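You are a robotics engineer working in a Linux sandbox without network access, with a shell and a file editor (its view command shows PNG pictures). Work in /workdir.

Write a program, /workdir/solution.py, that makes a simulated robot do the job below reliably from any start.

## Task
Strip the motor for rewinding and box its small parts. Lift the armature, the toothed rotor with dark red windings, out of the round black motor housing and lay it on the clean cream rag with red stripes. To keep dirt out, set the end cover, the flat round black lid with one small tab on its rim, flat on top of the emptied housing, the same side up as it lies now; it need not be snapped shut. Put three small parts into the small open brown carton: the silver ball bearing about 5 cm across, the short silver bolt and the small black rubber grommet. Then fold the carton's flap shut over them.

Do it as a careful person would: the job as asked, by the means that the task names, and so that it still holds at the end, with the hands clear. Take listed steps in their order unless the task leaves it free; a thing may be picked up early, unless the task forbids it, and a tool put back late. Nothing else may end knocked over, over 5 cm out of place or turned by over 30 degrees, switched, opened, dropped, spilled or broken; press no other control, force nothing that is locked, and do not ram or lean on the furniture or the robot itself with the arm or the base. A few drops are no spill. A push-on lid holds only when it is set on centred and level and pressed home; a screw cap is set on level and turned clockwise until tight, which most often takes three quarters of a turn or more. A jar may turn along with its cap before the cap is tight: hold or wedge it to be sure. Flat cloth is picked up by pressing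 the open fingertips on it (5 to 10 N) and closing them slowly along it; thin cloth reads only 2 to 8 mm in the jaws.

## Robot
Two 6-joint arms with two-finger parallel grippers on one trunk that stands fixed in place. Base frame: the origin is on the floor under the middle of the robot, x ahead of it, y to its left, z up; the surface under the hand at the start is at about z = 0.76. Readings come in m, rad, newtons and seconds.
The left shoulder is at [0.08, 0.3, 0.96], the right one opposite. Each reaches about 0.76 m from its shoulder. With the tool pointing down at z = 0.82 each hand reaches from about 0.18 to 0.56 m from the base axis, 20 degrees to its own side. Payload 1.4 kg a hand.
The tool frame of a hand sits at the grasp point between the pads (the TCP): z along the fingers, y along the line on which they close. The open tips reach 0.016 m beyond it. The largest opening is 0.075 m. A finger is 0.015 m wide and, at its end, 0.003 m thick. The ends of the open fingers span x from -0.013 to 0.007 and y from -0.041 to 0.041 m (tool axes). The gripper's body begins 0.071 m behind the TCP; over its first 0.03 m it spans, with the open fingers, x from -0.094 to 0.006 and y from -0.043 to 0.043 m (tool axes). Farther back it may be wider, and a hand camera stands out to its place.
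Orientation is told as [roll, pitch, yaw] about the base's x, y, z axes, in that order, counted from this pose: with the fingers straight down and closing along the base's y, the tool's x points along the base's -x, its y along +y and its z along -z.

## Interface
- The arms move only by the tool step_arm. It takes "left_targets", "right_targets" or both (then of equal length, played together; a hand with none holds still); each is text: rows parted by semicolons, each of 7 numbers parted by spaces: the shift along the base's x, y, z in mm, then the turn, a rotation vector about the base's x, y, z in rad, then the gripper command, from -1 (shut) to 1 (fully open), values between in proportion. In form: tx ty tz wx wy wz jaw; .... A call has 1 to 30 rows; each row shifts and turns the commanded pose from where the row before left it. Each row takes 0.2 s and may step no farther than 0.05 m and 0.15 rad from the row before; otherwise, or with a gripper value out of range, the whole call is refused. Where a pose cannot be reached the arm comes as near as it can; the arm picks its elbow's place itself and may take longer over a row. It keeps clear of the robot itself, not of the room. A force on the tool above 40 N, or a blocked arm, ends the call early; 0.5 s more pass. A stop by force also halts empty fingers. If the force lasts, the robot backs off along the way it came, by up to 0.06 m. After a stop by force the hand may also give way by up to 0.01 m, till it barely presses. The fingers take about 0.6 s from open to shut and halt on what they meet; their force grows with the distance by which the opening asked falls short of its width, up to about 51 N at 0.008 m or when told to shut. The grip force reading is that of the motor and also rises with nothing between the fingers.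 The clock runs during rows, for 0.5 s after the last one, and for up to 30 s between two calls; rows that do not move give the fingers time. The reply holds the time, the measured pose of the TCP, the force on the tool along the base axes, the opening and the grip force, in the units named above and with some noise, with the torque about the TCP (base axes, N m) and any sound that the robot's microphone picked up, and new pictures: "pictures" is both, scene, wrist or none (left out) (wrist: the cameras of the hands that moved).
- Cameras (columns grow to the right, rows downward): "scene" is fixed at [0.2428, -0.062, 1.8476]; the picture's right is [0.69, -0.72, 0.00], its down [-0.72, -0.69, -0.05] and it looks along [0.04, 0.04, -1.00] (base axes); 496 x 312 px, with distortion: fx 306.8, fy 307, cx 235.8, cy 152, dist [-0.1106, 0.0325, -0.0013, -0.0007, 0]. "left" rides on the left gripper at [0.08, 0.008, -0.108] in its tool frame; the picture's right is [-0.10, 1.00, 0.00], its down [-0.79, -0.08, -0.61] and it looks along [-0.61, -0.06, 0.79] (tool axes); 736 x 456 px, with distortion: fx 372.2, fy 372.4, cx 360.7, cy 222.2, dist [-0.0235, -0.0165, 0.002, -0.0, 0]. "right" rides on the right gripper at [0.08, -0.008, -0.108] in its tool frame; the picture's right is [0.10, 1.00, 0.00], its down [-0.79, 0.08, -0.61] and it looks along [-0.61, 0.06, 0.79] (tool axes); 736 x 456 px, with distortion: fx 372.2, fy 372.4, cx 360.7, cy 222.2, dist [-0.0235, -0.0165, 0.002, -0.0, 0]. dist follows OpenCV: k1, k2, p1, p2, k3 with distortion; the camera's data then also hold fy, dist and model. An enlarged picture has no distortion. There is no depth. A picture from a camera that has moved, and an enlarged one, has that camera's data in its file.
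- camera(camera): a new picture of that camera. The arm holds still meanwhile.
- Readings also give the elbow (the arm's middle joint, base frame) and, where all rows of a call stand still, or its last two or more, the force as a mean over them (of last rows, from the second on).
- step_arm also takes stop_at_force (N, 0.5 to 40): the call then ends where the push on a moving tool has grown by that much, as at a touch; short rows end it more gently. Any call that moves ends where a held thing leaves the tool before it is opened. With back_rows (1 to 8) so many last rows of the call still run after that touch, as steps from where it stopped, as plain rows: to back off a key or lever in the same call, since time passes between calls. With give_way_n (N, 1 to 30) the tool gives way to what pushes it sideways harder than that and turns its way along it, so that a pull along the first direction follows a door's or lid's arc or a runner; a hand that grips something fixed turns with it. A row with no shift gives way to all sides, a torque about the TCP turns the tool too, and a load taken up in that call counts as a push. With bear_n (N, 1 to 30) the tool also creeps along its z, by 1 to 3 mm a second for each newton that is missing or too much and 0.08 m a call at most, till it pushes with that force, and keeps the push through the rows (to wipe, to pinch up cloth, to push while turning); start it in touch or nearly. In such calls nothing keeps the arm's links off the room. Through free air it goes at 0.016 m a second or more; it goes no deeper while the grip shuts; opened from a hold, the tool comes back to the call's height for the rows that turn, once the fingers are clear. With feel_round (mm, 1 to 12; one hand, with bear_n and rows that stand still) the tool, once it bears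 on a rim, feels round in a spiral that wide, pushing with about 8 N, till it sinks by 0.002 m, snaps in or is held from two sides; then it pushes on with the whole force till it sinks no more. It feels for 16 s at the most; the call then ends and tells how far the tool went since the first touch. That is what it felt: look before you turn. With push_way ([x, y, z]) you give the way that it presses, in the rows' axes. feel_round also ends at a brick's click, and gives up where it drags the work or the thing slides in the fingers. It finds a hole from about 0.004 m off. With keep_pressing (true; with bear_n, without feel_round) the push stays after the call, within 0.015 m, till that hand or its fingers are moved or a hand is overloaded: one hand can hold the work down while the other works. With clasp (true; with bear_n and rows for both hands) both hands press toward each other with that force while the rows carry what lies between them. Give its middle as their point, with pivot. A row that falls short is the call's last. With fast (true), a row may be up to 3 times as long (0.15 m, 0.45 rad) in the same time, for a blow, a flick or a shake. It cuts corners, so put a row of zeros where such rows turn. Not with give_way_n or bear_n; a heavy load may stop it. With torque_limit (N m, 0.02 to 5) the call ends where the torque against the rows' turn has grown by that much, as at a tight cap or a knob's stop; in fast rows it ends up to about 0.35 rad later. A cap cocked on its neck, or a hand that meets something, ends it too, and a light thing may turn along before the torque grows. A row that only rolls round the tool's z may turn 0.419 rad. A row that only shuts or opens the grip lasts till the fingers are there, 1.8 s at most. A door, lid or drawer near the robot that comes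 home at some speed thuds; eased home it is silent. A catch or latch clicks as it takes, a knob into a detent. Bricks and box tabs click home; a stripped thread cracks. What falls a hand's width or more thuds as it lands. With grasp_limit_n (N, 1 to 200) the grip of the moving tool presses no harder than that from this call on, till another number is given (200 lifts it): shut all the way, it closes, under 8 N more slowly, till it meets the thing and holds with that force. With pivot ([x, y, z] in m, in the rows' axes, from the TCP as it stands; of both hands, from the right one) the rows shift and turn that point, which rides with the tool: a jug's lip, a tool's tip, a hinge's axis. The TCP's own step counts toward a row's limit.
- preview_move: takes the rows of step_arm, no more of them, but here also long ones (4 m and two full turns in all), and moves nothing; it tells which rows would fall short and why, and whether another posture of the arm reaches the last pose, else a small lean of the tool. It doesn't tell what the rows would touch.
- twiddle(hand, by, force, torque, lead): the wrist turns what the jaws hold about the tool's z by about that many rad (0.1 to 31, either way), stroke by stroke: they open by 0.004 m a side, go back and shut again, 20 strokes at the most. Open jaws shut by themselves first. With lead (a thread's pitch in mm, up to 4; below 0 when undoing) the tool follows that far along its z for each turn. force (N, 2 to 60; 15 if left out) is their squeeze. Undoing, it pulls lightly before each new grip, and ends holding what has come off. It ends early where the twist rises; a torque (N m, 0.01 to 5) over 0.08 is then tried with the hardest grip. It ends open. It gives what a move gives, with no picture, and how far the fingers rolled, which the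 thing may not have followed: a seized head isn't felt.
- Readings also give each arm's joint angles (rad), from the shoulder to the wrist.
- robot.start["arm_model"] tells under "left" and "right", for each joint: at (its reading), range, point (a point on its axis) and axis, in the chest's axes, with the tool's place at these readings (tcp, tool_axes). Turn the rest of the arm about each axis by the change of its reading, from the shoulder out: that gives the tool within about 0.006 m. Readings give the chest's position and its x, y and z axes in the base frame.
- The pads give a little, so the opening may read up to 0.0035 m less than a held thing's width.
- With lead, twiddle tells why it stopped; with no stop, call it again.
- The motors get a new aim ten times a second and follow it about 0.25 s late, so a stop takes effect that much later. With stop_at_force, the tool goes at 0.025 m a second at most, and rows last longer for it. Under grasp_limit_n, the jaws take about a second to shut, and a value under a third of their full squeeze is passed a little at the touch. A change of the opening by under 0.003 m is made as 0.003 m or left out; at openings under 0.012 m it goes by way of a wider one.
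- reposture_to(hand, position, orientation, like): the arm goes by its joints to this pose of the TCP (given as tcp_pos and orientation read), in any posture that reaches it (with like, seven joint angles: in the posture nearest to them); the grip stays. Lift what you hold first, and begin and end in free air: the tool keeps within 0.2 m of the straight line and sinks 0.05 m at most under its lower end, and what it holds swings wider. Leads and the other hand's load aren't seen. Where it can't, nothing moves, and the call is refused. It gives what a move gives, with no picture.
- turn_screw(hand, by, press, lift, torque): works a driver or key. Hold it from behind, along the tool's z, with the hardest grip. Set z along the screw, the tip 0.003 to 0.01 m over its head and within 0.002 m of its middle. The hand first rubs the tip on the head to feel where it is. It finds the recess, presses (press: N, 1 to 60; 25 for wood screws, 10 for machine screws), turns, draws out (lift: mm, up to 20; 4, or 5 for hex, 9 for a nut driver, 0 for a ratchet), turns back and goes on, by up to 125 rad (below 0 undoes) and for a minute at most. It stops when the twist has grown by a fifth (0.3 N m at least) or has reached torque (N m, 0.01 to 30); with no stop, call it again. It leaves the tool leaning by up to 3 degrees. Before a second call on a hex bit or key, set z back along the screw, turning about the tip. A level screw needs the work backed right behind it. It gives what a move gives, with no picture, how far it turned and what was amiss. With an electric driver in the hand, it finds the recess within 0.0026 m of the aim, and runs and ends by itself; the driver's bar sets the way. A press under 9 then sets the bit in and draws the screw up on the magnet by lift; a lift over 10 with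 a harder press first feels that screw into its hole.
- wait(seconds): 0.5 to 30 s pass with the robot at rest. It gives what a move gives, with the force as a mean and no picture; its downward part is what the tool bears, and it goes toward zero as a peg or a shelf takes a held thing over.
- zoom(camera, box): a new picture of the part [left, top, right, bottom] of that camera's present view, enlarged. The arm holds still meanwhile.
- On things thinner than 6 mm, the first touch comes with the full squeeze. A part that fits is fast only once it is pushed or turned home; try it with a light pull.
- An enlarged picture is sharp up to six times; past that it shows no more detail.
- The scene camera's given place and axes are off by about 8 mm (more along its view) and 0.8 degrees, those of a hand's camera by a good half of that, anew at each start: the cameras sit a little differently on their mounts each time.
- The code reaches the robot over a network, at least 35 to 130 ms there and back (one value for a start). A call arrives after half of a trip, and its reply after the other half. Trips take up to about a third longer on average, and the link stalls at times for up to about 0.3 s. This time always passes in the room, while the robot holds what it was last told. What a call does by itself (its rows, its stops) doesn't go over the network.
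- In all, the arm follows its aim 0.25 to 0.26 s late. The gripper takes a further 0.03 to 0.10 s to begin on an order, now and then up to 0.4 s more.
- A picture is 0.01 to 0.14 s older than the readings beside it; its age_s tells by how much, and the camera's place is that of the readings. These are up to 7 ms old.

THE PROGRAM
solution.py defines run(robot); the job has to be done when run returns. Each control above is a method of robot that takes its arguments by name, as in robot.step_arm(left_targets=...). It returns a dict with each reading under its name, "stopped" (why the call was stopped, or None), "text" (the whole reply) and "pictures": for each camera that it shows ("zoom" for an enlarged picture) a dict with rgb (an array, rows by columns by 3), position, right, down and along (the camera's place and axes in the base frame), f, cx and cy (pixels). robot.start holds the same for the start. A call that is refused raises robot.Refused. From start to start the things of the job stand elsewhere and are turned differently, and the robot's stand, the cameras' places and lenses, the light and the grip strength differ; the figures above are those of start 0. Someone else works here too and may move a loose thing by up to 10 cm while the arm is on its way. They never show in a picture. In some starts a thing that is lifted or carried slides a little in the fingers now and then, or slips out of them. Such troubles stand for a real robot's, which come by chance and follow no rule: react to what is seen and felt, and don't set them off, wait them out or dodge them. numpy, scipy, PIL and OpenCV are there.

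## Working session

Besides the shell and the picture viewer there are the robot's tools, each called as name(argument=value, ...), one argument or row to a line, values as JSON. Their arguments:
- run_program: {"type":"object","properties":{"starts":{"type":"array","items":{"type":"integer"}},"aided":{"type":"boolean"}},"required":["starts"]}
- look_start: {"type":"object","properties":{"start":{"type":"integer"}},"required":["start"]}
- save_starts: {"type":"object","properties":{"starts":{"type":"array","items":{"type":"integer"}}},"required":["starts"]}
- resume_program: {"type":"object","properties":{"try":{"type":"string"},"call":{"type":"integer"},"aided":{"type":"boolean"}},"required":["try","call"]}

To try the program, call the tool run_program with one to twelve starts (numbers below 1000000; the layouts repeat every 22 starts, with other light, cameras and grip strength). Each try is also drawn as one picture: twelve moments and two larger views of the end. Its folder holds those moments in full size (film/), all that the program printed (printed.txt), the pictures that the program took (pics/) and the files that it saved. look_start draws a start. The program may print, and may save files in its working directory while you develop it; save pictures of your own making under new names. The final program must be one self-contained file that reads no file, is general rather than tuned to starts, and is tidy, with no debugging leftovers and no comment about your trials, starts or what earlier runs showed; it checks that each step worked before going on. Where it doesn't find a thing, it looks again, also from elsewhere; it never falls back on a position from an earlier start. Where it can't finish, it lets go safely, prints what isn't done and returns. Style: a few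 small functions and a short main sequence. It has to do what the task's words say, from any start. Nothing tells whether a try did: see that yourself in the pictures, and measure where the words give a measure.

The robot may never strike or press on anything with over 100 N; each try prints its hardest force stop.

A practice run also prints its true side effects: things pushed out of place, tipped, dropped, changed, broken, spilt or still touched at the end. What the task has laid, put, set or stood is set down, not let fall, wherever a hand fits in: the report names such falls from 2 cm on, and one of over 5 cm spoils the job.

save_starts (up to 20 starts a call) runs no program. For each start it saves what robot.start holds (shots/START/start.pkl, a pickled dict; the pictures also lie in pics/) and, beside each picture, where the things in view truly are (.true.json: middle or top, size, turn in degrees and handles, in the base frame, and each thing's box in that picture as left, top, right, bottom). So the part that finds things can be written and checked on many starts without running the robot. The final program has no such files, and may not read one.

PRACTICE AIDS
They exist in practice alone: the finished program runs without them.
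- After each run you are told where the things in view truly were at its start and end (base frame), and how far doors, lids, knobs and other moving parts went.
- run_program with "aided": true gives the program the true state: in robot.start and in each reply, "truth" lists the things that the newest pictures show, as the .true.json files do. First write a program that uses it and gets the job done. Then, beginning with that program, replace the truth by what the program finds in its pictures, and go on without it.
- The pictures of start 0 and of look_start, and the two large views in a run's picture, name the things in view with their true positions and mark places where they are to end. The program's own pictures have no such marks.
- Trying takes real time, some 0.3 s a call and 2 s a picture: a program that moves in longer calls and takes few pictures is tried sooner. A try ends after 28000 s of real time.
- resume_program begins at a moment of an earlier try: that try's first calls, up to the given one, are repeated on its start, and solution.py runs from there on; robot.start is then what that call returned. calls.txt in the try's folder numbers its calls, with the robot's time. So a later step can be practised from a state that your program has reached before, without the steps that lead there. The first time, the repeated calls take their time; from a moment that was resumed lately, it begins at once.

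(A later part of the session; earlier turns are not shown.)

```bash
cd /workdir; wc -l src/*.py dev/*.py; ls runs | tail -20; cat runs/028_start1/log.txt | head -150
```

```text
   236 src/a_geometry.py
   135 src/b_calibration.py
   240 src/c_arms.py
   242 src/d_finding.py
   160 src/e_planning.py
   380 src/f_job.py
    34 dev/ba.py
    50 dev/ba2.py
    34 dev/calchk.py
    48 dev/dbg.py
    30 dev/e1.py
    21 dev/e10.py
    17 dev/e11.py
     6 dev/e12.py
    38 dev/e2.py
    43 dev/e3.py
    14 dev/e4.py
    29 dev/e5.py
    27 dev/e6.py
    13 dev/e7.py
     0 dev/e7b.py
    40 dev/e8.py
    16 dev/e9.py
    31 dev/fit.py
    22 dev/fr.py
    31 dev/kin.py
    33 dev/lib0.py
    99 dev/log.py
    12 dev/mont.py
    41 dev/off.py
    53 dev/plan.py
    13 dev/plot.py
    26 dev/rec.py
    40 dev/tc.py
    15 dev/tf.py
    24 dev/tips.py
     8 dev/truth.py
  2301 total
018_start0
019_start0
020_start0
021_start0
022_start0
023_start1
023_start13
023_start4
023_start6
024_start0
024_start1
025_start0
026_start0
027_start0
028_start0
028_start1
028_start2
028_start3
028_start4
028_start5
[ 67   93]    scene carton all ['0.81 (316,-105) 101', '0.38 (594,157) 3']
[ 67   93]    scene rag all ['0.61 (412,385) 0']
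[ 67   93]    scene armature all ['0.62 (475,178) 0', '0.32 (653,-32) 0']
[ 67   93]    scene cover all ['0.71 (501,-3) 0', '0.17 (365,-136) -214']
[ 67   93]    scene housing all ['0.79 (472,177) 0', '0.50 (498,-2) 0']
[ 67   93]    scene bearing all ['0.85 (313,183) 0', '0.29 (669,181) 0']
[ 67   93]    scene grommet all ['0.78 (386,6) 0', '0.53 (611,25) 0']
[ 67   93]    scene bolt all ['0.78 (386,69) 157', '0.43 (691,76) -157']
[ 67   93] == STEP 0 lay the armature on the rag
[ 68   93] way left cost 0.29 slope 0.00 detail 0.524 joints [-0.39  0.71  1.5   0.93  0.    1.71]
[ 68   93] PICK armature
[ 71  132]    left armature 0.60 [-3 -2] 0
[ 74  135]    left armature 0.52 [0 0] 0
[ 77  140] jaws 0 -> 0.0277 58.4 miss [ 1.1 -0.5 -1.7] [ 0.  -0.1  0.1]
[ 85  150]    ~ armature [480, 180, 797, -90.0, 0, 0] -> [416, 386, 869, -60.0, 1, None]
[ 85  150]    ~ housing [480, 174, 783, -90.0, 0, 0] -> [473, 174, 783, -90.0, 0, None]
[ 91  158] touch True [ 0.4 -0.9 -5.2]
[ 92  159] jaws 0.05 -> 0.0498 0.1 miss [-1.  -1.2 -0.7] [-0.   0.1  0.1]
[ 97  170]    ~ armature [416, 386, 869, -60.0, 1, None] -> [417, 388, 793, -60.0, 0, None]
[111  170] == STEP 1 set the cover on the housing
[112  170] way left cost 0.72 slope 0.60 detail 0.0 joints [-0.6   1.14  0.93  0.56  0.32 -0.51]
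[112  170] PICK cover
[115  185]    left cover 0.55 [1 1] 0
[117  188]    left cover 0.50 [-13  -1] 19
[125  199] jaws 0 -> 0.0 44.8 miss [-0.3 -0.6 10.4] [ 0.1 -0.  -0.3]
[126  199]    ~ cover [521, 0, 774, -90.0, 0, 0] -> [518, 1, 774, -90.0, 0, None]
[127  201] jaws 0.042 -> 0.0422 0.1 miss [-1.8  4.3  7. ] [1.3 0.4 0.1]
[127  201] >> Setback: the fingers missed the cover.
[131  211]    ~ cover [518, 1, 774, -90.0, 0, None] -> [515, -2, 774, -98.0, 0, None]
[145  211] way NONE
[145  211] >> Setback: there is no way to carry the cover.
[160  211] way NONE
[160  211] >> Setback: there is no way to carry the cover.
[175  211] way NONE
[175  211] >> Setback: there is no way to carry the cover.
[190  211] way NONE
[190  211] >> Setback: there is no way to carry the cover.
[205  211] way NONE
[205  211] >> Setback: there is no way to carry the cover.
[235  211] >> Not done: set the cover on the housing; put the bearing, the bolt and the grommet into the carton; fold the flap shut.
[235  211] >> cpu 68
```

```bash
cd /workdir; cat src/a_geometry.py src/b_calibration.py src/c_arms.py
```

```text
"""Strip the motor and box its small parts."""
import heapq
from collections import namedtuple
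from contextlib import suppress
from itertools import product

import cv2
import numpy as np
from scipy.optimize import least_squares
from scipy.spatial import cKDTree
from scipy.spatial.transform import Rotation

TABLE = 0.76
UP = np.array([0.0, 0.0, 1.0])
SIDES = {"left": 1, "right": -1}


class Trouble(Exception):
    """A step did not work out."""


# ---------------------------------------------------------------- geometry

def turn(vector):
    return cv2.Rodrigues(np.asarray(vector, float))[0]


def turn_between(a, b):
    return Rotation.from_matrix(b[:3, :3] @ a[:3, :3].T).as_rotvec()


def frame(rotation=np.eye(3), position=(0, 0, 0)):
    pose = np.eye(4)
    pose[:3, :3], pose[:3, 3] = rotation, position
    return pose


def apply(pose, points):
    return np.asarray(points) @ pose[:3, :3].T + pose[:3, 3]


def shifted(pose, shift):
    return frame(pose[:3, :3], pose[:3, 3] + shift)


def at_height(pose, z):
    return shifted(pose, UP * (z - pose[2, 3]))


def back(pose, distance):
    return shifted(pose, -distance * pose[:3, 2])


def between(a, b, share):
    return frame(turn(share * turn_between(a, b)) @ a[:3, :3], a[:3, 3] + share * (b[:3, 3] - a[:3, 3]))


def apart(a, b):
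    """Distance between two poses; a turn counts as the arc of a finger's length."""
    return max(np.linalg.norm(a[:3, 3] - b[:3, 3]), np.linalg.norm(turn_between(a, b)) / 12)


def gap(a, b):
    """Level distance between two points."""
    return np.hypot(*(a - b)[:2])


def heading(angle):
    return np.array([np.cos(angle), np.sin(angle), 0.0])


def turns(step, span=360, about=0.0):
    return about + np.radians(np.arange(-span / 2, span / 2, step))


def attitude(yaw, tilt=0.0, bank=0.0):
    """Fingers down, camera opposite to yaw; tilt swings the tips toward yaw, bank to its left."""
    return turn([0, 0, yaw]) @ turn([0, -tilt, 0]) @ turn([bank, 0, 0]) @ np.diag([-1.0, 1, -1])


# Joints: swivel, shoulder, elbow, wrist pitch, wrist yaw, roll.
UPPER, FORE, FORE_BEND, WRIST, OUTSET = 0.264, 0.2522, 0.2396, 0.074, 0.02
WRIST_TO_TCP = np.array([0.044, 0.0, 0.1665])
JOINT_LOW = np.array([-2.4, -1.3, 0.55, -1.4, -1.4, -1.98])
JOINT_HIGH = np.array([2.4, 1.95, 2.85, 1.43, 1.4, 1.98])


def arm_base(side):
    return np.array([0.06, 0.3 * SIDES[side], 0.96])


def tool_pose(side, joints):
    swivel, shoulder, elbow, pitch, yaw, roll = joints
    angles = np.array([shoulder, shoulder + elbow - FORE_BEND, shoulder + elbow + pitch])
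    links = np.array([UPPER, FORE, WRIST])
    plane = turn([0, 0, swivel])
    wrist = arm_base(side) + plane @ [OUTSET + links @ np.sin(angles), 0, links @ np.cos(angles)]
    rotation = plane @ turn([0, angles[2], 0]) @ turn([-yaw, 0, 0]) @ turn([0, 0, roll])
    return frame(rotation, wrist + rotation @ WRIST_TO_TCP)


def joints_for(side, pose, margin=-np.inf):
    """Joint angles for a tool pose, or for a pose near it that keeps this margin to the joints' limits."""
    low, high = JOINT_LOW + margin, JOINT_HIGH - margin
    wrist = pose[:3, 3] - pose[:3, :3] @ WRIST_TO_TCP - arm_base(side)
    swivel = np.arctan2(wrist[1], wrist[0])
    local = turn([0, 0, -swivel]) @ pose[:3, :3]
    total = np.arctan2(local[0, 2], local[2, 2]) % (2 * np.pi)
    out = np.hypot(*wrist[:2]) - OUTSET - WRIST * np.sin(total)
    rise = wrist[2] - WRIST * np.cos(total)
    bend = np.arccos(np.clip((out ** 2 + rise ** 2 - UPPER ** 2 - FORE ** 2) / (2 * UPPER * FORE), -1, 1))
    bend = np.clip(bend + FORE_BEND, low[2], high[2]) - FORE_BEND
    shoulder = np.arctan2(out, rise) - np.arctan2(FORE * np.sin(bend), UPPER + FORE * np.cos(bend))
    elbow = bend + FORE_BEND
    across = np.array([np.cos(total), 0, -np.sin(total)]) @ local
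    return np.clip([swivel, shoulder, elbow, total - shoulder - elbow,
                    np.arcsin(np.clip(local[1, 2], -1, 1)), np.arctan2(-across[1], across[0])], low, high)


def in_reach(side, pose, margin=0.05):
    return tool_pose(side, joints_for(side, pose, margin))


def lattice(*spans, step=4):
    """Points that fill a box; spans and step are in millimetres."""
    axes = [np.linspace(low, high, round((high - low) / step) + 1) for low, high in spans]
    return np.stack(np.meshgrid(*axes), -1).reshape(-1, 3) / 1000


def column(radius, low, high, x=0, step=4):
    points = lattice((-radius, radius), (-radius, radius), (low, high), step=step)
    return points[np.hypot(*points[:, :2].T) < (radius + step / 4) / 1000] + [x / 1000, 0, 0]


def finger_points(opening, side):
    """A finger is a fin that grows broader and thicker from its tip to the hand's body."""
    points = []
    for depth in np.arange(0, 75, 5):
        breadth, thickness = np.interp(depth, [0, 49, 58, 67], [11, 59, 72, 101]), np.interp(depth, [0, 30, 74], [3, 7, 25])
        y = side * (500 * opening + thickness)
        points.append(lattice((7 - breadth, 7), (y, y), (16 - depth, 16 - depth), step=6))
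        points.append(lattice((7, 7), (side * 500 * opening,) * 2, (16 - depth, 16 - depth)))
    return np.concatenate(points)


def hand_points(opening):
    """Points of the fingers, body, wrist and camera, in the tool frame."""
    camera = apply(frame(turn([0, -0.66, 0]), [0.08, 0, -0.108]), lattice((-24, 24), (-32, 32), (-26, 0), step=13))
    return np.concatenate([finger_points(opening, -1), finger_points(opening, 1), camera,
                           lattice((-94, 6), (-43, 43), (-101, -71), step=15), column(35, -200, -110, -44, 18)])


def gravity_levers(joints):
    """Rough share of its greatest gravity load that each joint bears."""
    _, shoulder, elbow, pitch, yaw, _ = joints
    total = shoulder + elbow + pitch
    hand = np.sin(total) * np.cos(yaw)
    fore = 0.75 * np.sin(shoulder + elbow - FORE_BEND) + 0.25 * hand
    return np.array([0, 0.6 * np.sin(shoulder) + 0.5 * fore, fore, hand, np.sin(yaw), 0])


# ---------------------------------------------------------------- pictures

class View:
    """A picture with the pose of its camera."""

    def __init__(self, picture):
        self.rgb = picture["rgb"]
        axes = np.column_stack([picture["right"], picture["down"], picture["along"]])
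        self.given = frame(Rotation.from_matrix(axes).as_matrix(), picture["position"])
        self.pose = self.given
        self.lens = np.array([[picture["f"], 0, picture["cx"]],
                              [0, picture.get("fy", picture["f"]), picture["cy"]], [0, 0, 1]])
        self.dist = np.array(picture.get("dist", np.zeros(5)), float)
        self.free = np.ones(self.rgb.shape[:2], np.uint8)

    def project(self, points):
        local = (np.asarray(points) - self.pose[:3, 3]) @ self.pose[:3, :3]
        depth = np.maximum(local[..., 2], 1e-4)
        x, y = local[..., 0] / depth, local[..., 1] / depth
        k1, k2, p1, p2, _ = self.dist
        r2 = np.minimum(x * x + y * y, 2.0)
        scale = 1 + k1 * r2 + k2 * r2 * r2
        u = x * scale + 2 * p1 * x * y * (r2 < 2) + p2 * (r2 + 2 * x * x) * (r2 < 2)
        v = y * scale + 2 * p2 * x * y * (r2 < 2) + p1 * (r2 + 2 * y * y) * (r2 < 2)
        return np.stack([u, v], -1) * np.diag(self.lens)[:2] + self.lens[:2, 2]

    def rays(self, pixels):
        """Unit rays in the camera's own axes."""
        flat = cv2.undistortPoints(np.asarray(pixels, float).reshape(-1, 1, 2), self.lens, self.dist)[:, 0]
        rays = np.column_stack([flat, np.ones(len(flat))])
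        return rays / np.linalg.norm(rays, axis=1, keepdims=True)

    def sample(self, points):
        """Colours at a 2-D array of points, and each one's weight (0 where it is not in sight)."""
        u, v = np.moveaxis(self.project(points).clip(-9, 9999).astype(np.float32), -1, 0)
        rows, columns = self.free.shape
        inset = np.minimum(np.minimum(u, columns - 1 - u), np.minimum(v, rows - 1 - v)).clip(0)
        colours = cv2.remap(self.rgb.astype(np.float32), u, v, cv2.INTER_LINEAR)
        return colours, inset * cv2.remap(self.free, u, v, cv2.INTER_NEAREST)


class Mosaic:
    """Enlarged parts of the scene camera's view, read like one picture."""

    def __init__(self, views, wood):
        self.views, self.pose, self.wood = views, views[0].pose, wood

    def sample(self, points):
        colours, weights = np.zeros(points.shape, np.float32), np.zeros(points.shape[:2], np.float32)
        for view in self.views:
            colour, weight = view.sample(points)
            colours += colour * weight[..., None]
            weights += weight
        return colours / np.maximum(weights, 1e-6)[..., None], weights


def grid(centre, half, z, step):
    """Level lattice of points; rows run along x and columns along y."""
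    half = np.broadcast_to(half, 2)
    x, y = (centre[i] + step * np.arange(-round(half[i] / step), round(half[i] / step) + 1) for i in (0, 1))
    return np.stack(np.broadcast_arrays(x[:, None], y[None], z), -1)


def blur(image, sigma):
    return cv2.GaussianBlur(image.astype(np.float32), (0, 0), sigma)


def peak(scores):
    """Best score and its place, to a fraction of a cell (None at the border)."""
    i, j = np.unravel_index(scores.argmax(), scores.shape)
    if not (0 < i < scores.shape[0] - 1 and 0 < j < scores.shape[1] - 1):
        return scores[i, j], None
    lines = scores[i - 1:i + 2, j], scores[i, j - 1:j + 2]
    return scores[i, j], np.array([i, j]) + [0.5 * (a - c) / min(a - 2 * b + c, -1e-9) for a, b, c in lines]


# ---------------------------------------------------------------- calibration

BENCH_MIDDLE, BENCH_HALF = np.array([0.5, 0.05, TABLE]), np.array([0.34, 0.62])
FINGERTIPS = np.array([[0.006, -0.039, 0.015], [0.006, 0.039, 0.015]])


class Calibration:
    """What is truly off in the scene camera's pose and in each arm's joints and camera mount."""

    SPREAD = np.concatenate([[0.01] * 3, [0.008] * 3] + 2 * [
        [0.008, 0.012, 0.012, 0.05, 0.03, 0.04], [0.015] * 6, [0.005] * 3, [0.004] * 3])

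    def __init__(self, picture):
        self.values = np.zeros(len(self.SPREAD))
        self.whole, self.wood = View(picture), None

    def part(self, side):
        return self.values[6:24] if side == "left" else self.values[24:]

    def scene(self, given):
        return frame(turn(self.values[:3]) @ given[:3, :3], given[:3, 3] + self.values[3:6])

    def joint_error(self, side, joints):
        return self.part(side)[:6] + self.part(side)[6:12] * gravity_levers(joints)

    def tool(self, side, read):
        joints = joints_for(side, read)
        return tool_pose(side, joints + self.joint_error(side, joints))

    def mount(self, side, read, given):
        """The hand camera's pose in the tool frame."""
        nominal, error = np.linalg.inv(read) @ given, self.part(side)[12:]
        return frame(turn(error[:3]) @ nominal[:3, :3], nominal[:3, 3] + error[3:])

    def place(self, view):
        view.pose = self.tool(view.side, view.read) @ self.mount(view.side, view.read, view.given)
        return view

    def misfit(self, scene, views):
        """Millimetres by which the hand cameras' sight lines miss the matched spots of the table."""
        eye, parts = self.scene(scene), []
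        for view in views:
            rays = view.scene_rays @ eye[:3, :3].T
            spots = eye[:3, 3] + rays * (TABLE - eye[2, 3]) / rays[:, 2:]
            parts.append(sight_gap(apply(np.linalg.inv(self.place(view).pose), spots), view.own_rays))
        return np.concatenate(parts)

    def fit(self, scene, views, tips):
        def residuals(scaled):
            self.values = scaled * self.SPREAD
            misfit = self.misfit(scene, views)
            parts = [scaled, np.sign(misfit) * np.sqrt(np.sqrt(1 + (misfit / 0.8) ** 2) - 1)]
            for side, (view, rays) in tips.items():
                mount = self.mount(side, view.read, view.given)
                parts.append(sight_gap(apply(np.linalg.inv(mount), FINGERTIPS), rays) / 0.2)
            return np.concatenate(parts)
        self.values = least_squares(residuals, self.values / self.SPREAD, max_nfev=40, ftol=1e-4).x * self.SPREAD
        return np.median(np.abs(self.misfit(scene, views)))


def sight_gap(points, rays):
    return 1000 * (points - rays * points[:, 2:] / rays[:, 2:])[:, :2].ravel()


def grain(colours, weights):
    """Fine texture, freed of shading and contrast."""
    gray = np.log(colours.mean(2) + 8)
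    band = blur(gray, 1) - blur(gray, 4)
    return band / (np.sqrt(blur(band ** 2, 5)) + 0.008) * cv2.erode((weights > 0).astype(np.uint8), np.ones((7, 7)))


def match_table(view, mosaic, chart, reach):
    """Pair a few spots of a hand picture with the same spots on the scene camera's chart of the table."""
    points, bare, chart_grain = chart
    step = points[1, 0, 0] - points[0, 0, 0]
    half, search = 16, int(reach / step)
    colours, weights = view.sample(points)
    weights = weights * (np.linalg.norm(points - view.pose[:3, 3], axis=2) < 0.48)
    texture, edge = grain(colours, weights), half + search
    seen = cv2.blur(((weights > 0) & (colours.mean(2) > 40)).astype(np.float32), (2 * half + 7,) * 2) > 0.93
    padded, own, found = np.pad(chart_grain, edge), [], []
    for i, j in np.argwhere((seen & bare)[half:-half:12, half:-half:12]) * 12 + half:
        scores = cv2.matchTemplate(padded[i:i + 2 * edge + 1, j:j + 2 * edge + 1],
                                   texture[i - half:i + half + 1, j - half:j + half + 1], cv2.TM_CCOEFF_NORMED)
        score, place = peak(scores)
        if place is not None and score > 0.3:
            own.append(points[i, j, :2] / step)
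            found.append(own[-1] + place - search)
    if len(own) < 20:
        return False
    warp, agree = cv2.findHomography(np.array(own), np.array(found), cv2.RANSAC, 1.2)
    if warp is None or agree.sum() < max(20, 0.25 * len(own)):
        return False
    own = np.array(own, np.float32)[agree.ravel() > 0]
    own = cv2.kmeans(own, 8, None, (cv2.TERM_CRITERIA_MAX_ITER, 10, 0), 1, cv2.KMEANS_PP_CENTERS)[2]
    found = cv2.perspectiveTransform(own[None], warp)[0]
    view.own_rays, view.scene_rays = (apply(np.linalg.inv(pose), np.column_stack([spots * step, [TABLE] * 8]))
                                      for pose, spots in ((view.pose, own), (mosaic.pose, found)))
    return True


def table_chart(mosaic, step, bare_only):
    """Points of the table, which of them to match, and their texture."""
    points = grid(BENCH_MIDDLE, BENCH_HALF, TABLE, step)
    colours, weights = mosaic.sample(points)
    tint = blur(colours, 0.002 / step) / mosaic.wood + 1e-3
    bare = (tint.min(2) > 0.4) & (tint[..., 0] / tint[..., 2] < 1.17)
    return points, (blur(bare, 0.008 / step) > 0.97) | (not bare_only), grain(colours, weights)


def wood_colour(source):
    colours, weights = source.sample(grid(BENCH_MIDDLE, BENCH_HALF, TABLE, 0.004))
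    seen = colours[weights > 0] if weights.any() else np.full((1, 3), 200.0)
    low, high = np.percentile(seen.sum(1), [60, 90])
    return np.median(seen[(seen.sum(1) >= low) & (seen.sum(1) <= high)], 0)


def hand_outline(views):
    """The hand is what stays dark in all its camera's pictures."""
    bright = np.percentile([view.rgb.mean(2) for view in views], 85, axis=0)
    return bright, bright < 0.5 * np.median(bright[:bright.shape[0] // 3])


def fingertip_rays(view, bright):
    pixels = []
    for u, v in view.project(apply(view.read, FINGERTIPS)):
        left, top = int(u) - 40, int(v) - 40
        window = cv2.resize(bright[top:top + 80, left:left + 80].astype(np.float32), None, fx=4, fy=4)
        dark = (window < np.percentile(window, [2, 60]).mean()).astype(np.uint8)
        _, labels, stats, _ = cv2.connectedComponentsWithStats(dark)
        rows, columns = np.nonzero(labels == 1 + stats[1:, cv2.CC_STAT_AREA].argmax())
        pixels.append((np.array([columns[rows < rows.min() + 12].mean() + 0.5, rows.min()]) / 4 - 0.5) + [left, top])
    return view.rays(pixels)


# ---------------------------------------------------------------- arms

FULL_OPENING, CRUISE = 0.075, 0.945
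FRICTION = np.array([0.003, 0.011, 0.005, 0.004, 0.003, 0.0035])
DEAD_BAND = 0.0012


def polar_pose(side, swivel, radius, z, yaw=0.0, tilt=0.0):
    """A pose by its bearing from the shoulder; angles are mirrored for the right arm."""
    swivel, yaw = swivel * SIDES[side], yaw * SIDES[side]
    return at_height(frame(attitude(swivel + yaw, tilt), arm_base(side) + radius * heading(swivel)), z)


def aloft(side, pose):
    """A pose above this one, from which the arm can swing over everything."""
    return in_reach(side, at_height(pose, max(pose[2, 3], CRUISE)))


def steps_for(a, b, step, angle):
    """Shares of the way from a to b, eased at both ends."""
    count = max(np.linalg.norm(b[:3, 3] - a[:3, 3]) / step, np.linalg.norm(turn_between(a, b)) / angle, 1e-3)
    shares = np.linspace(0, 1, int(np.ceil(1.25 * count)) + 1)[1:]
    return shares - 0.25 * np.sin(2 * np.pi * shares) / (2 * np.pi)


def swing_path(side, start, goal, shares):
    """A move by the joints, but no lower than the straight way."""
    a, b = joints_for(side, start), joints_for(side, goal)
    poses = [tool_pose(side, a + share * (b - a)) for share in shares]
    return [at_height(pose, max(pose[2, 3], start[2, 3] + share * (goal[2, 3] - start[2, 3])))
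            for pose, share in zip(poses, shares)]


class Arm:
    """One arm, moved by its true (calibrated) pose."""

    def __init__(self, robot, side, calibration):
        self.robot, self.side, self.calibration = robot, side, calibration
        self.reply, self.width, self.load = robot.start, FULL_OPENING, None
        self.take_stock()

    def take_stock(self):
        self.aim, self.goal = self.read(), self.pose()
        self.trim, self.way = np.zeros(6), np.zeros(6)

    def reading(self, name):
        return self.reply[f"{self.side}_{name}"]

    def read(self):
        rotation = Rotation.from_euler("xyz", self.reading("orientation")).as_matrix() @ attitude(0)
        return frame(rotation, self.reading("tcp_pos"))

    def pose(self):
        return self.calibration.tool(self.side, self.read())

    def aim_for(self, joints):
        """What to command for true joint angles: ahead by the friction, the way each joint is going."""
        read = joints - self.calibration.joint_error(self.side, joints)
        read = joints - self.calibration.joint_error(self.side, read)
        return tool_pose(self.side, read + self.trim + self.way * FRICTION)

    def rows(self, aims, longest=0.049, widest=0.149):
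        rows, jaw = [], np.clip(2 * self.width / FULL_OPENING - 1, -1, 1)
        for a, b in zip([self.aim, *aims], aims):
            shift, rotation = b[:3, 3] - a[:3, 3], turn_between(a, b)
            count = int(max(np.linalg.norm(shift) / longest, np.linalg.norm(rotation) / widest)) + 1
            rows += [" ".join(f"{number:.5f}" for number in [*shift * 1000 / count, *rotation / count, jaw])] * count
        return rows

    def play(self, aims, **options):
        rows, self.aim = self.rows(aims), aims[-1]
        for first in range(0, len(rows), 30):
            self.reply = self.robot.step_arm(**{f"{self.side}_targets": ";".join(rows[first:first + 30])}, **options)
            if self.reply["stopped"] or "out of reach" in self.reply["text"]:
                self.take_stock()
                raise Trouble(f"the {self.side} arm stopped: {self.reply['stopped'] or 'out of reach'}")

    def can_follow(self, poses):
        """Ask the robot whether the arm gets there, and on along these poses, clear of the robot's body."""
        path = swing_path(self.side, self.goal, poses[0], [0.25, 0.5, 0.75]) + poses
        rows = self.rows([self.aim_for(joints_for(self.side, pose, 0)) for pose in path], 1, 2)
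        return "fall short" not in self.robot.preview_move(**{f"{self.side}_targets": ";".join(rows)})["text"]

    def follow(self, poses):
        joints, aims = joints_for(self.side, self.pose()), []
        for pose in poses:
            wanted = joints_for(self.side, pose, 0)
            moves = np.abs(wanted - joints) > DEAD_BAND
            self.way, joints = np.where(moves, np.sign(wanted - joints), self.way), np.where(moves, wanted, joints)
            aims.append(self.aim_for(wanted))
        self.goal = in_reach(self.side, poses[-1], 0)
        self.play(aims)

    def line(self, goal, step=0.015):
        self.follow([between(self.goal, goal, share) for share in steps_for(self.goal, goal, step, 5 * step)])

    def swing(self, goal):
        self.follow(swing_path(self.side, self.goal, goal, steps_for(self.goal, goal, 0.035, 0.12)))

    def learn(self):
        """Take the present miss, in free air, into the trim; a small overshoot needs none."""
        error = joints_for(self.side, self.goal) - joints_for(self.side, self.pose())
        short = 0.75 * error * (np.abs(error) > DEAD_BAND)
        beyond = error - np.clip(error, -0.005, 0.005)
        self.trim = np.clip(self.trim + np.where(error * self.way >= 0, short, beyond), -0.1, 0.1)

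    def miss(self):
        return apart(self.pose(), self.goal)

    def settle(self, tolerance=0.002):
        for _ in range(4):
            if self.miss() > tolerance:
                self.learn()
                self.follow([self.goal])

    def ease(self, goal, short=0.012):
        """Come to rest just short of the goal, learn the miss there, and creep the rest."""
        distance = np.linalg.norm(goal[:3, 3] - self.goal[:3, 3])
        if distance > short + 0.004:
            self.line(between(goal, self.goal, short / distance), 0.012)
            self.settle()
        self.learn()
        self.line(goal, 0.004)

    def touch_down(self, goal):
        """Lower the load until something bears it, and leave its weight there."""
        self.ease(goal)
        for _ in range(5):
            self.line(shifted(self.goal, -0.005 * UP), 0.003)
            if self.pose()[2, 3] - self.goal[2, 3] > 0.005:
                self.trim = np.zeros(6)
                self.follow([self.pose()])
                return True
        return False

    def jaws(self, width, **options):
        self.width = width
        self.play([self.aim] * 3, **options)
        return self.reading("opening")

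    def let_go(self, width):
        self.load = None
        self.jaws(width)
        self.trim = np.zeros(6)

    def look(self):
        """A picture of the hand's camera, less what the fingers and their load hide."""
        self.play([self.aim], pictures="wrist")
        view = View(self.reply["pictures"][self.side])
        view.side, view.read = self.side, self.read()
        self.calibration.place(view)
        hiding = [finger_points(self.reading("opening"), side) for side in (-1, 1)]
        for points in hiding + ([self.load.points] if self.load else []):
            outline = cv2.convexHull(view.project(apply(self.pose(), points)).astype(np.int32))
            cv2.fillConvexPoly(view.free, outline, 0)
        view.free = cv2.erode(view.free, np.ones((9, 9)))
        view.wood = wood_colour(view)
        return view

    def withdraw(self):
        """Back out along the fingers, then rise."""
        if self.goal[2, 3] < CRUISE - 0.01:
            self.line(back(self.goal, 0.07))
            self.line(aloft(self.side, self.goal))

    def park(self):
        """Wait out of the scene camera's way."""
        pose = polar_pose(self.side, 1.4, 0.3, 0.98, tilt=0.15)
        for _ in range(3):
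            if apart(self.goal, pose) > 0.01:
                with suppress(Trouble):
                    self.withdraw()
                with suppress(Trouble):
                    self.swing(pose if self.goal[2, 3] > CRUISE - 0.04 else aloft(self.side, self.goal))


def survey(robot, calibration, middle=BENCH_MIDDLE, half=BENCH_HALF, magnify=4):
    """Enlarged scene pictures that cover a stretch of the table."""
    whole = calibration.whole
    whole.pose = calibration.scene(whole.given)
    size = np.array(whole.free.shape[::-1])
    pixels = np.concatenate([whole.project(grid(middle, half, z, 0.01)).reshape(-1, 2) for z in (TABLE, TABLE + 0.1)])
    pixels = pixels[((pixels > 0) & (pixels < size)).all(1)]
    if not len(pixels):
        return Mosaic([whole], calibration.wood)
    tile, low, high = size // magnify, pixels.min(0), pixels.max(0)
    counts = np.ceil((high - low - tile) / (0.85 * tile)).clip(0).astype(int) + 1
    lefts, tops = (np.linspace(low[i], high[i] - tile[i], counts[i]) if counts[i] > 1
                   else [(low[i] + high[i] - tile[i]) / 2] for i in (0, 1))
    views = []
    for corner in (np.clip([left, top], 0, size - tile).astype(int) for left in lefts for top in tops):
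        if ((pixels > corner + 0.05 * tile) & (pixels < corner + 0.95 * tile)).all(1).any():
            view = View(robot.zoom(camera="scene", box=[*map(int, corner), *map(int, corner + tile)])["pictures"]["zoom"])
            view.pose = whole.pose
            views.append(view)
    return Mosaic(views or [whole], calibration.wood)


SIGHTINGS = [(0.3, 0.30, 0.0, 0.0), (0.0, 0.40, -1.2, 0.1), (-0.7, 0.38, -1.2, 0.1), (-0.8, 0.32, 0.2, 0.3),
             (-0.6, 0.50, 0.0, 0.4), (-0.3, 0.27, 0.0, 0.0), (-0.4, 0.36, 1.3, 0.2), (-0.2, 0.42, 0.9, 0.1),
             (-0.05, 0.30, -0.5, 0.35)]


def look_around(arm):
    """Pictures of the table from all round the arm's reach."""
    views, arm.width = [], FULL_OPENING
    for swivel, radius, yaw, tilt in SIGHTINGS:
        arm.swing(polar_pose(arm.side, swivel, radius, 0.95, yaw, tilt))
        views.append(arm.look())
    arm.park()
    return views


def calibrate(robot, arms, calibration):
    """Let each hand camera see the table from several poses and match that to the scene camera's view."""
    for arm in arms:
        arm.park()
    mosaic, views, tips = survey(robot, calibration), [], {}
    calibration.wood = mosaic.wood = wood_colour(mosaic)
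    for arm in arms:
        own = look_around(arm)
        bright, outline = hand_outline(own)
        tips[arm.side] = own[0], fingertip_rays(own[0], bright)
        for view in own:
            view.free = 1 - cv2.dilate(outline.astype(np.uint8), np.ones((5, 5)))
        views += own
    for step, reach, bare_only in ((0.002, 0.07, False), (0.001, 0.006, True)):
        chart = table_chart(mosaic, step, bare_only)
        matched = [view for view in views if match_table(view, mosaic, chart, reach)]
        if min(sum(view.side == side for view in matched) for side in SIDES) < 4:
            raise Trouble("the hand cameras' pictures could not be matched to the table")
        calibration.fit(calibration.whole.given, matched, tips)
        for view in mosaic.views:
            view.pose = mosaic.pose = calibration.scene(calibration.whole.given)
        for view in views:
            calibration.place(view)
    for arm in arms:
        arm.goal = calibration.tool(arm.side, arm.aim)
    return mosaic, views
```

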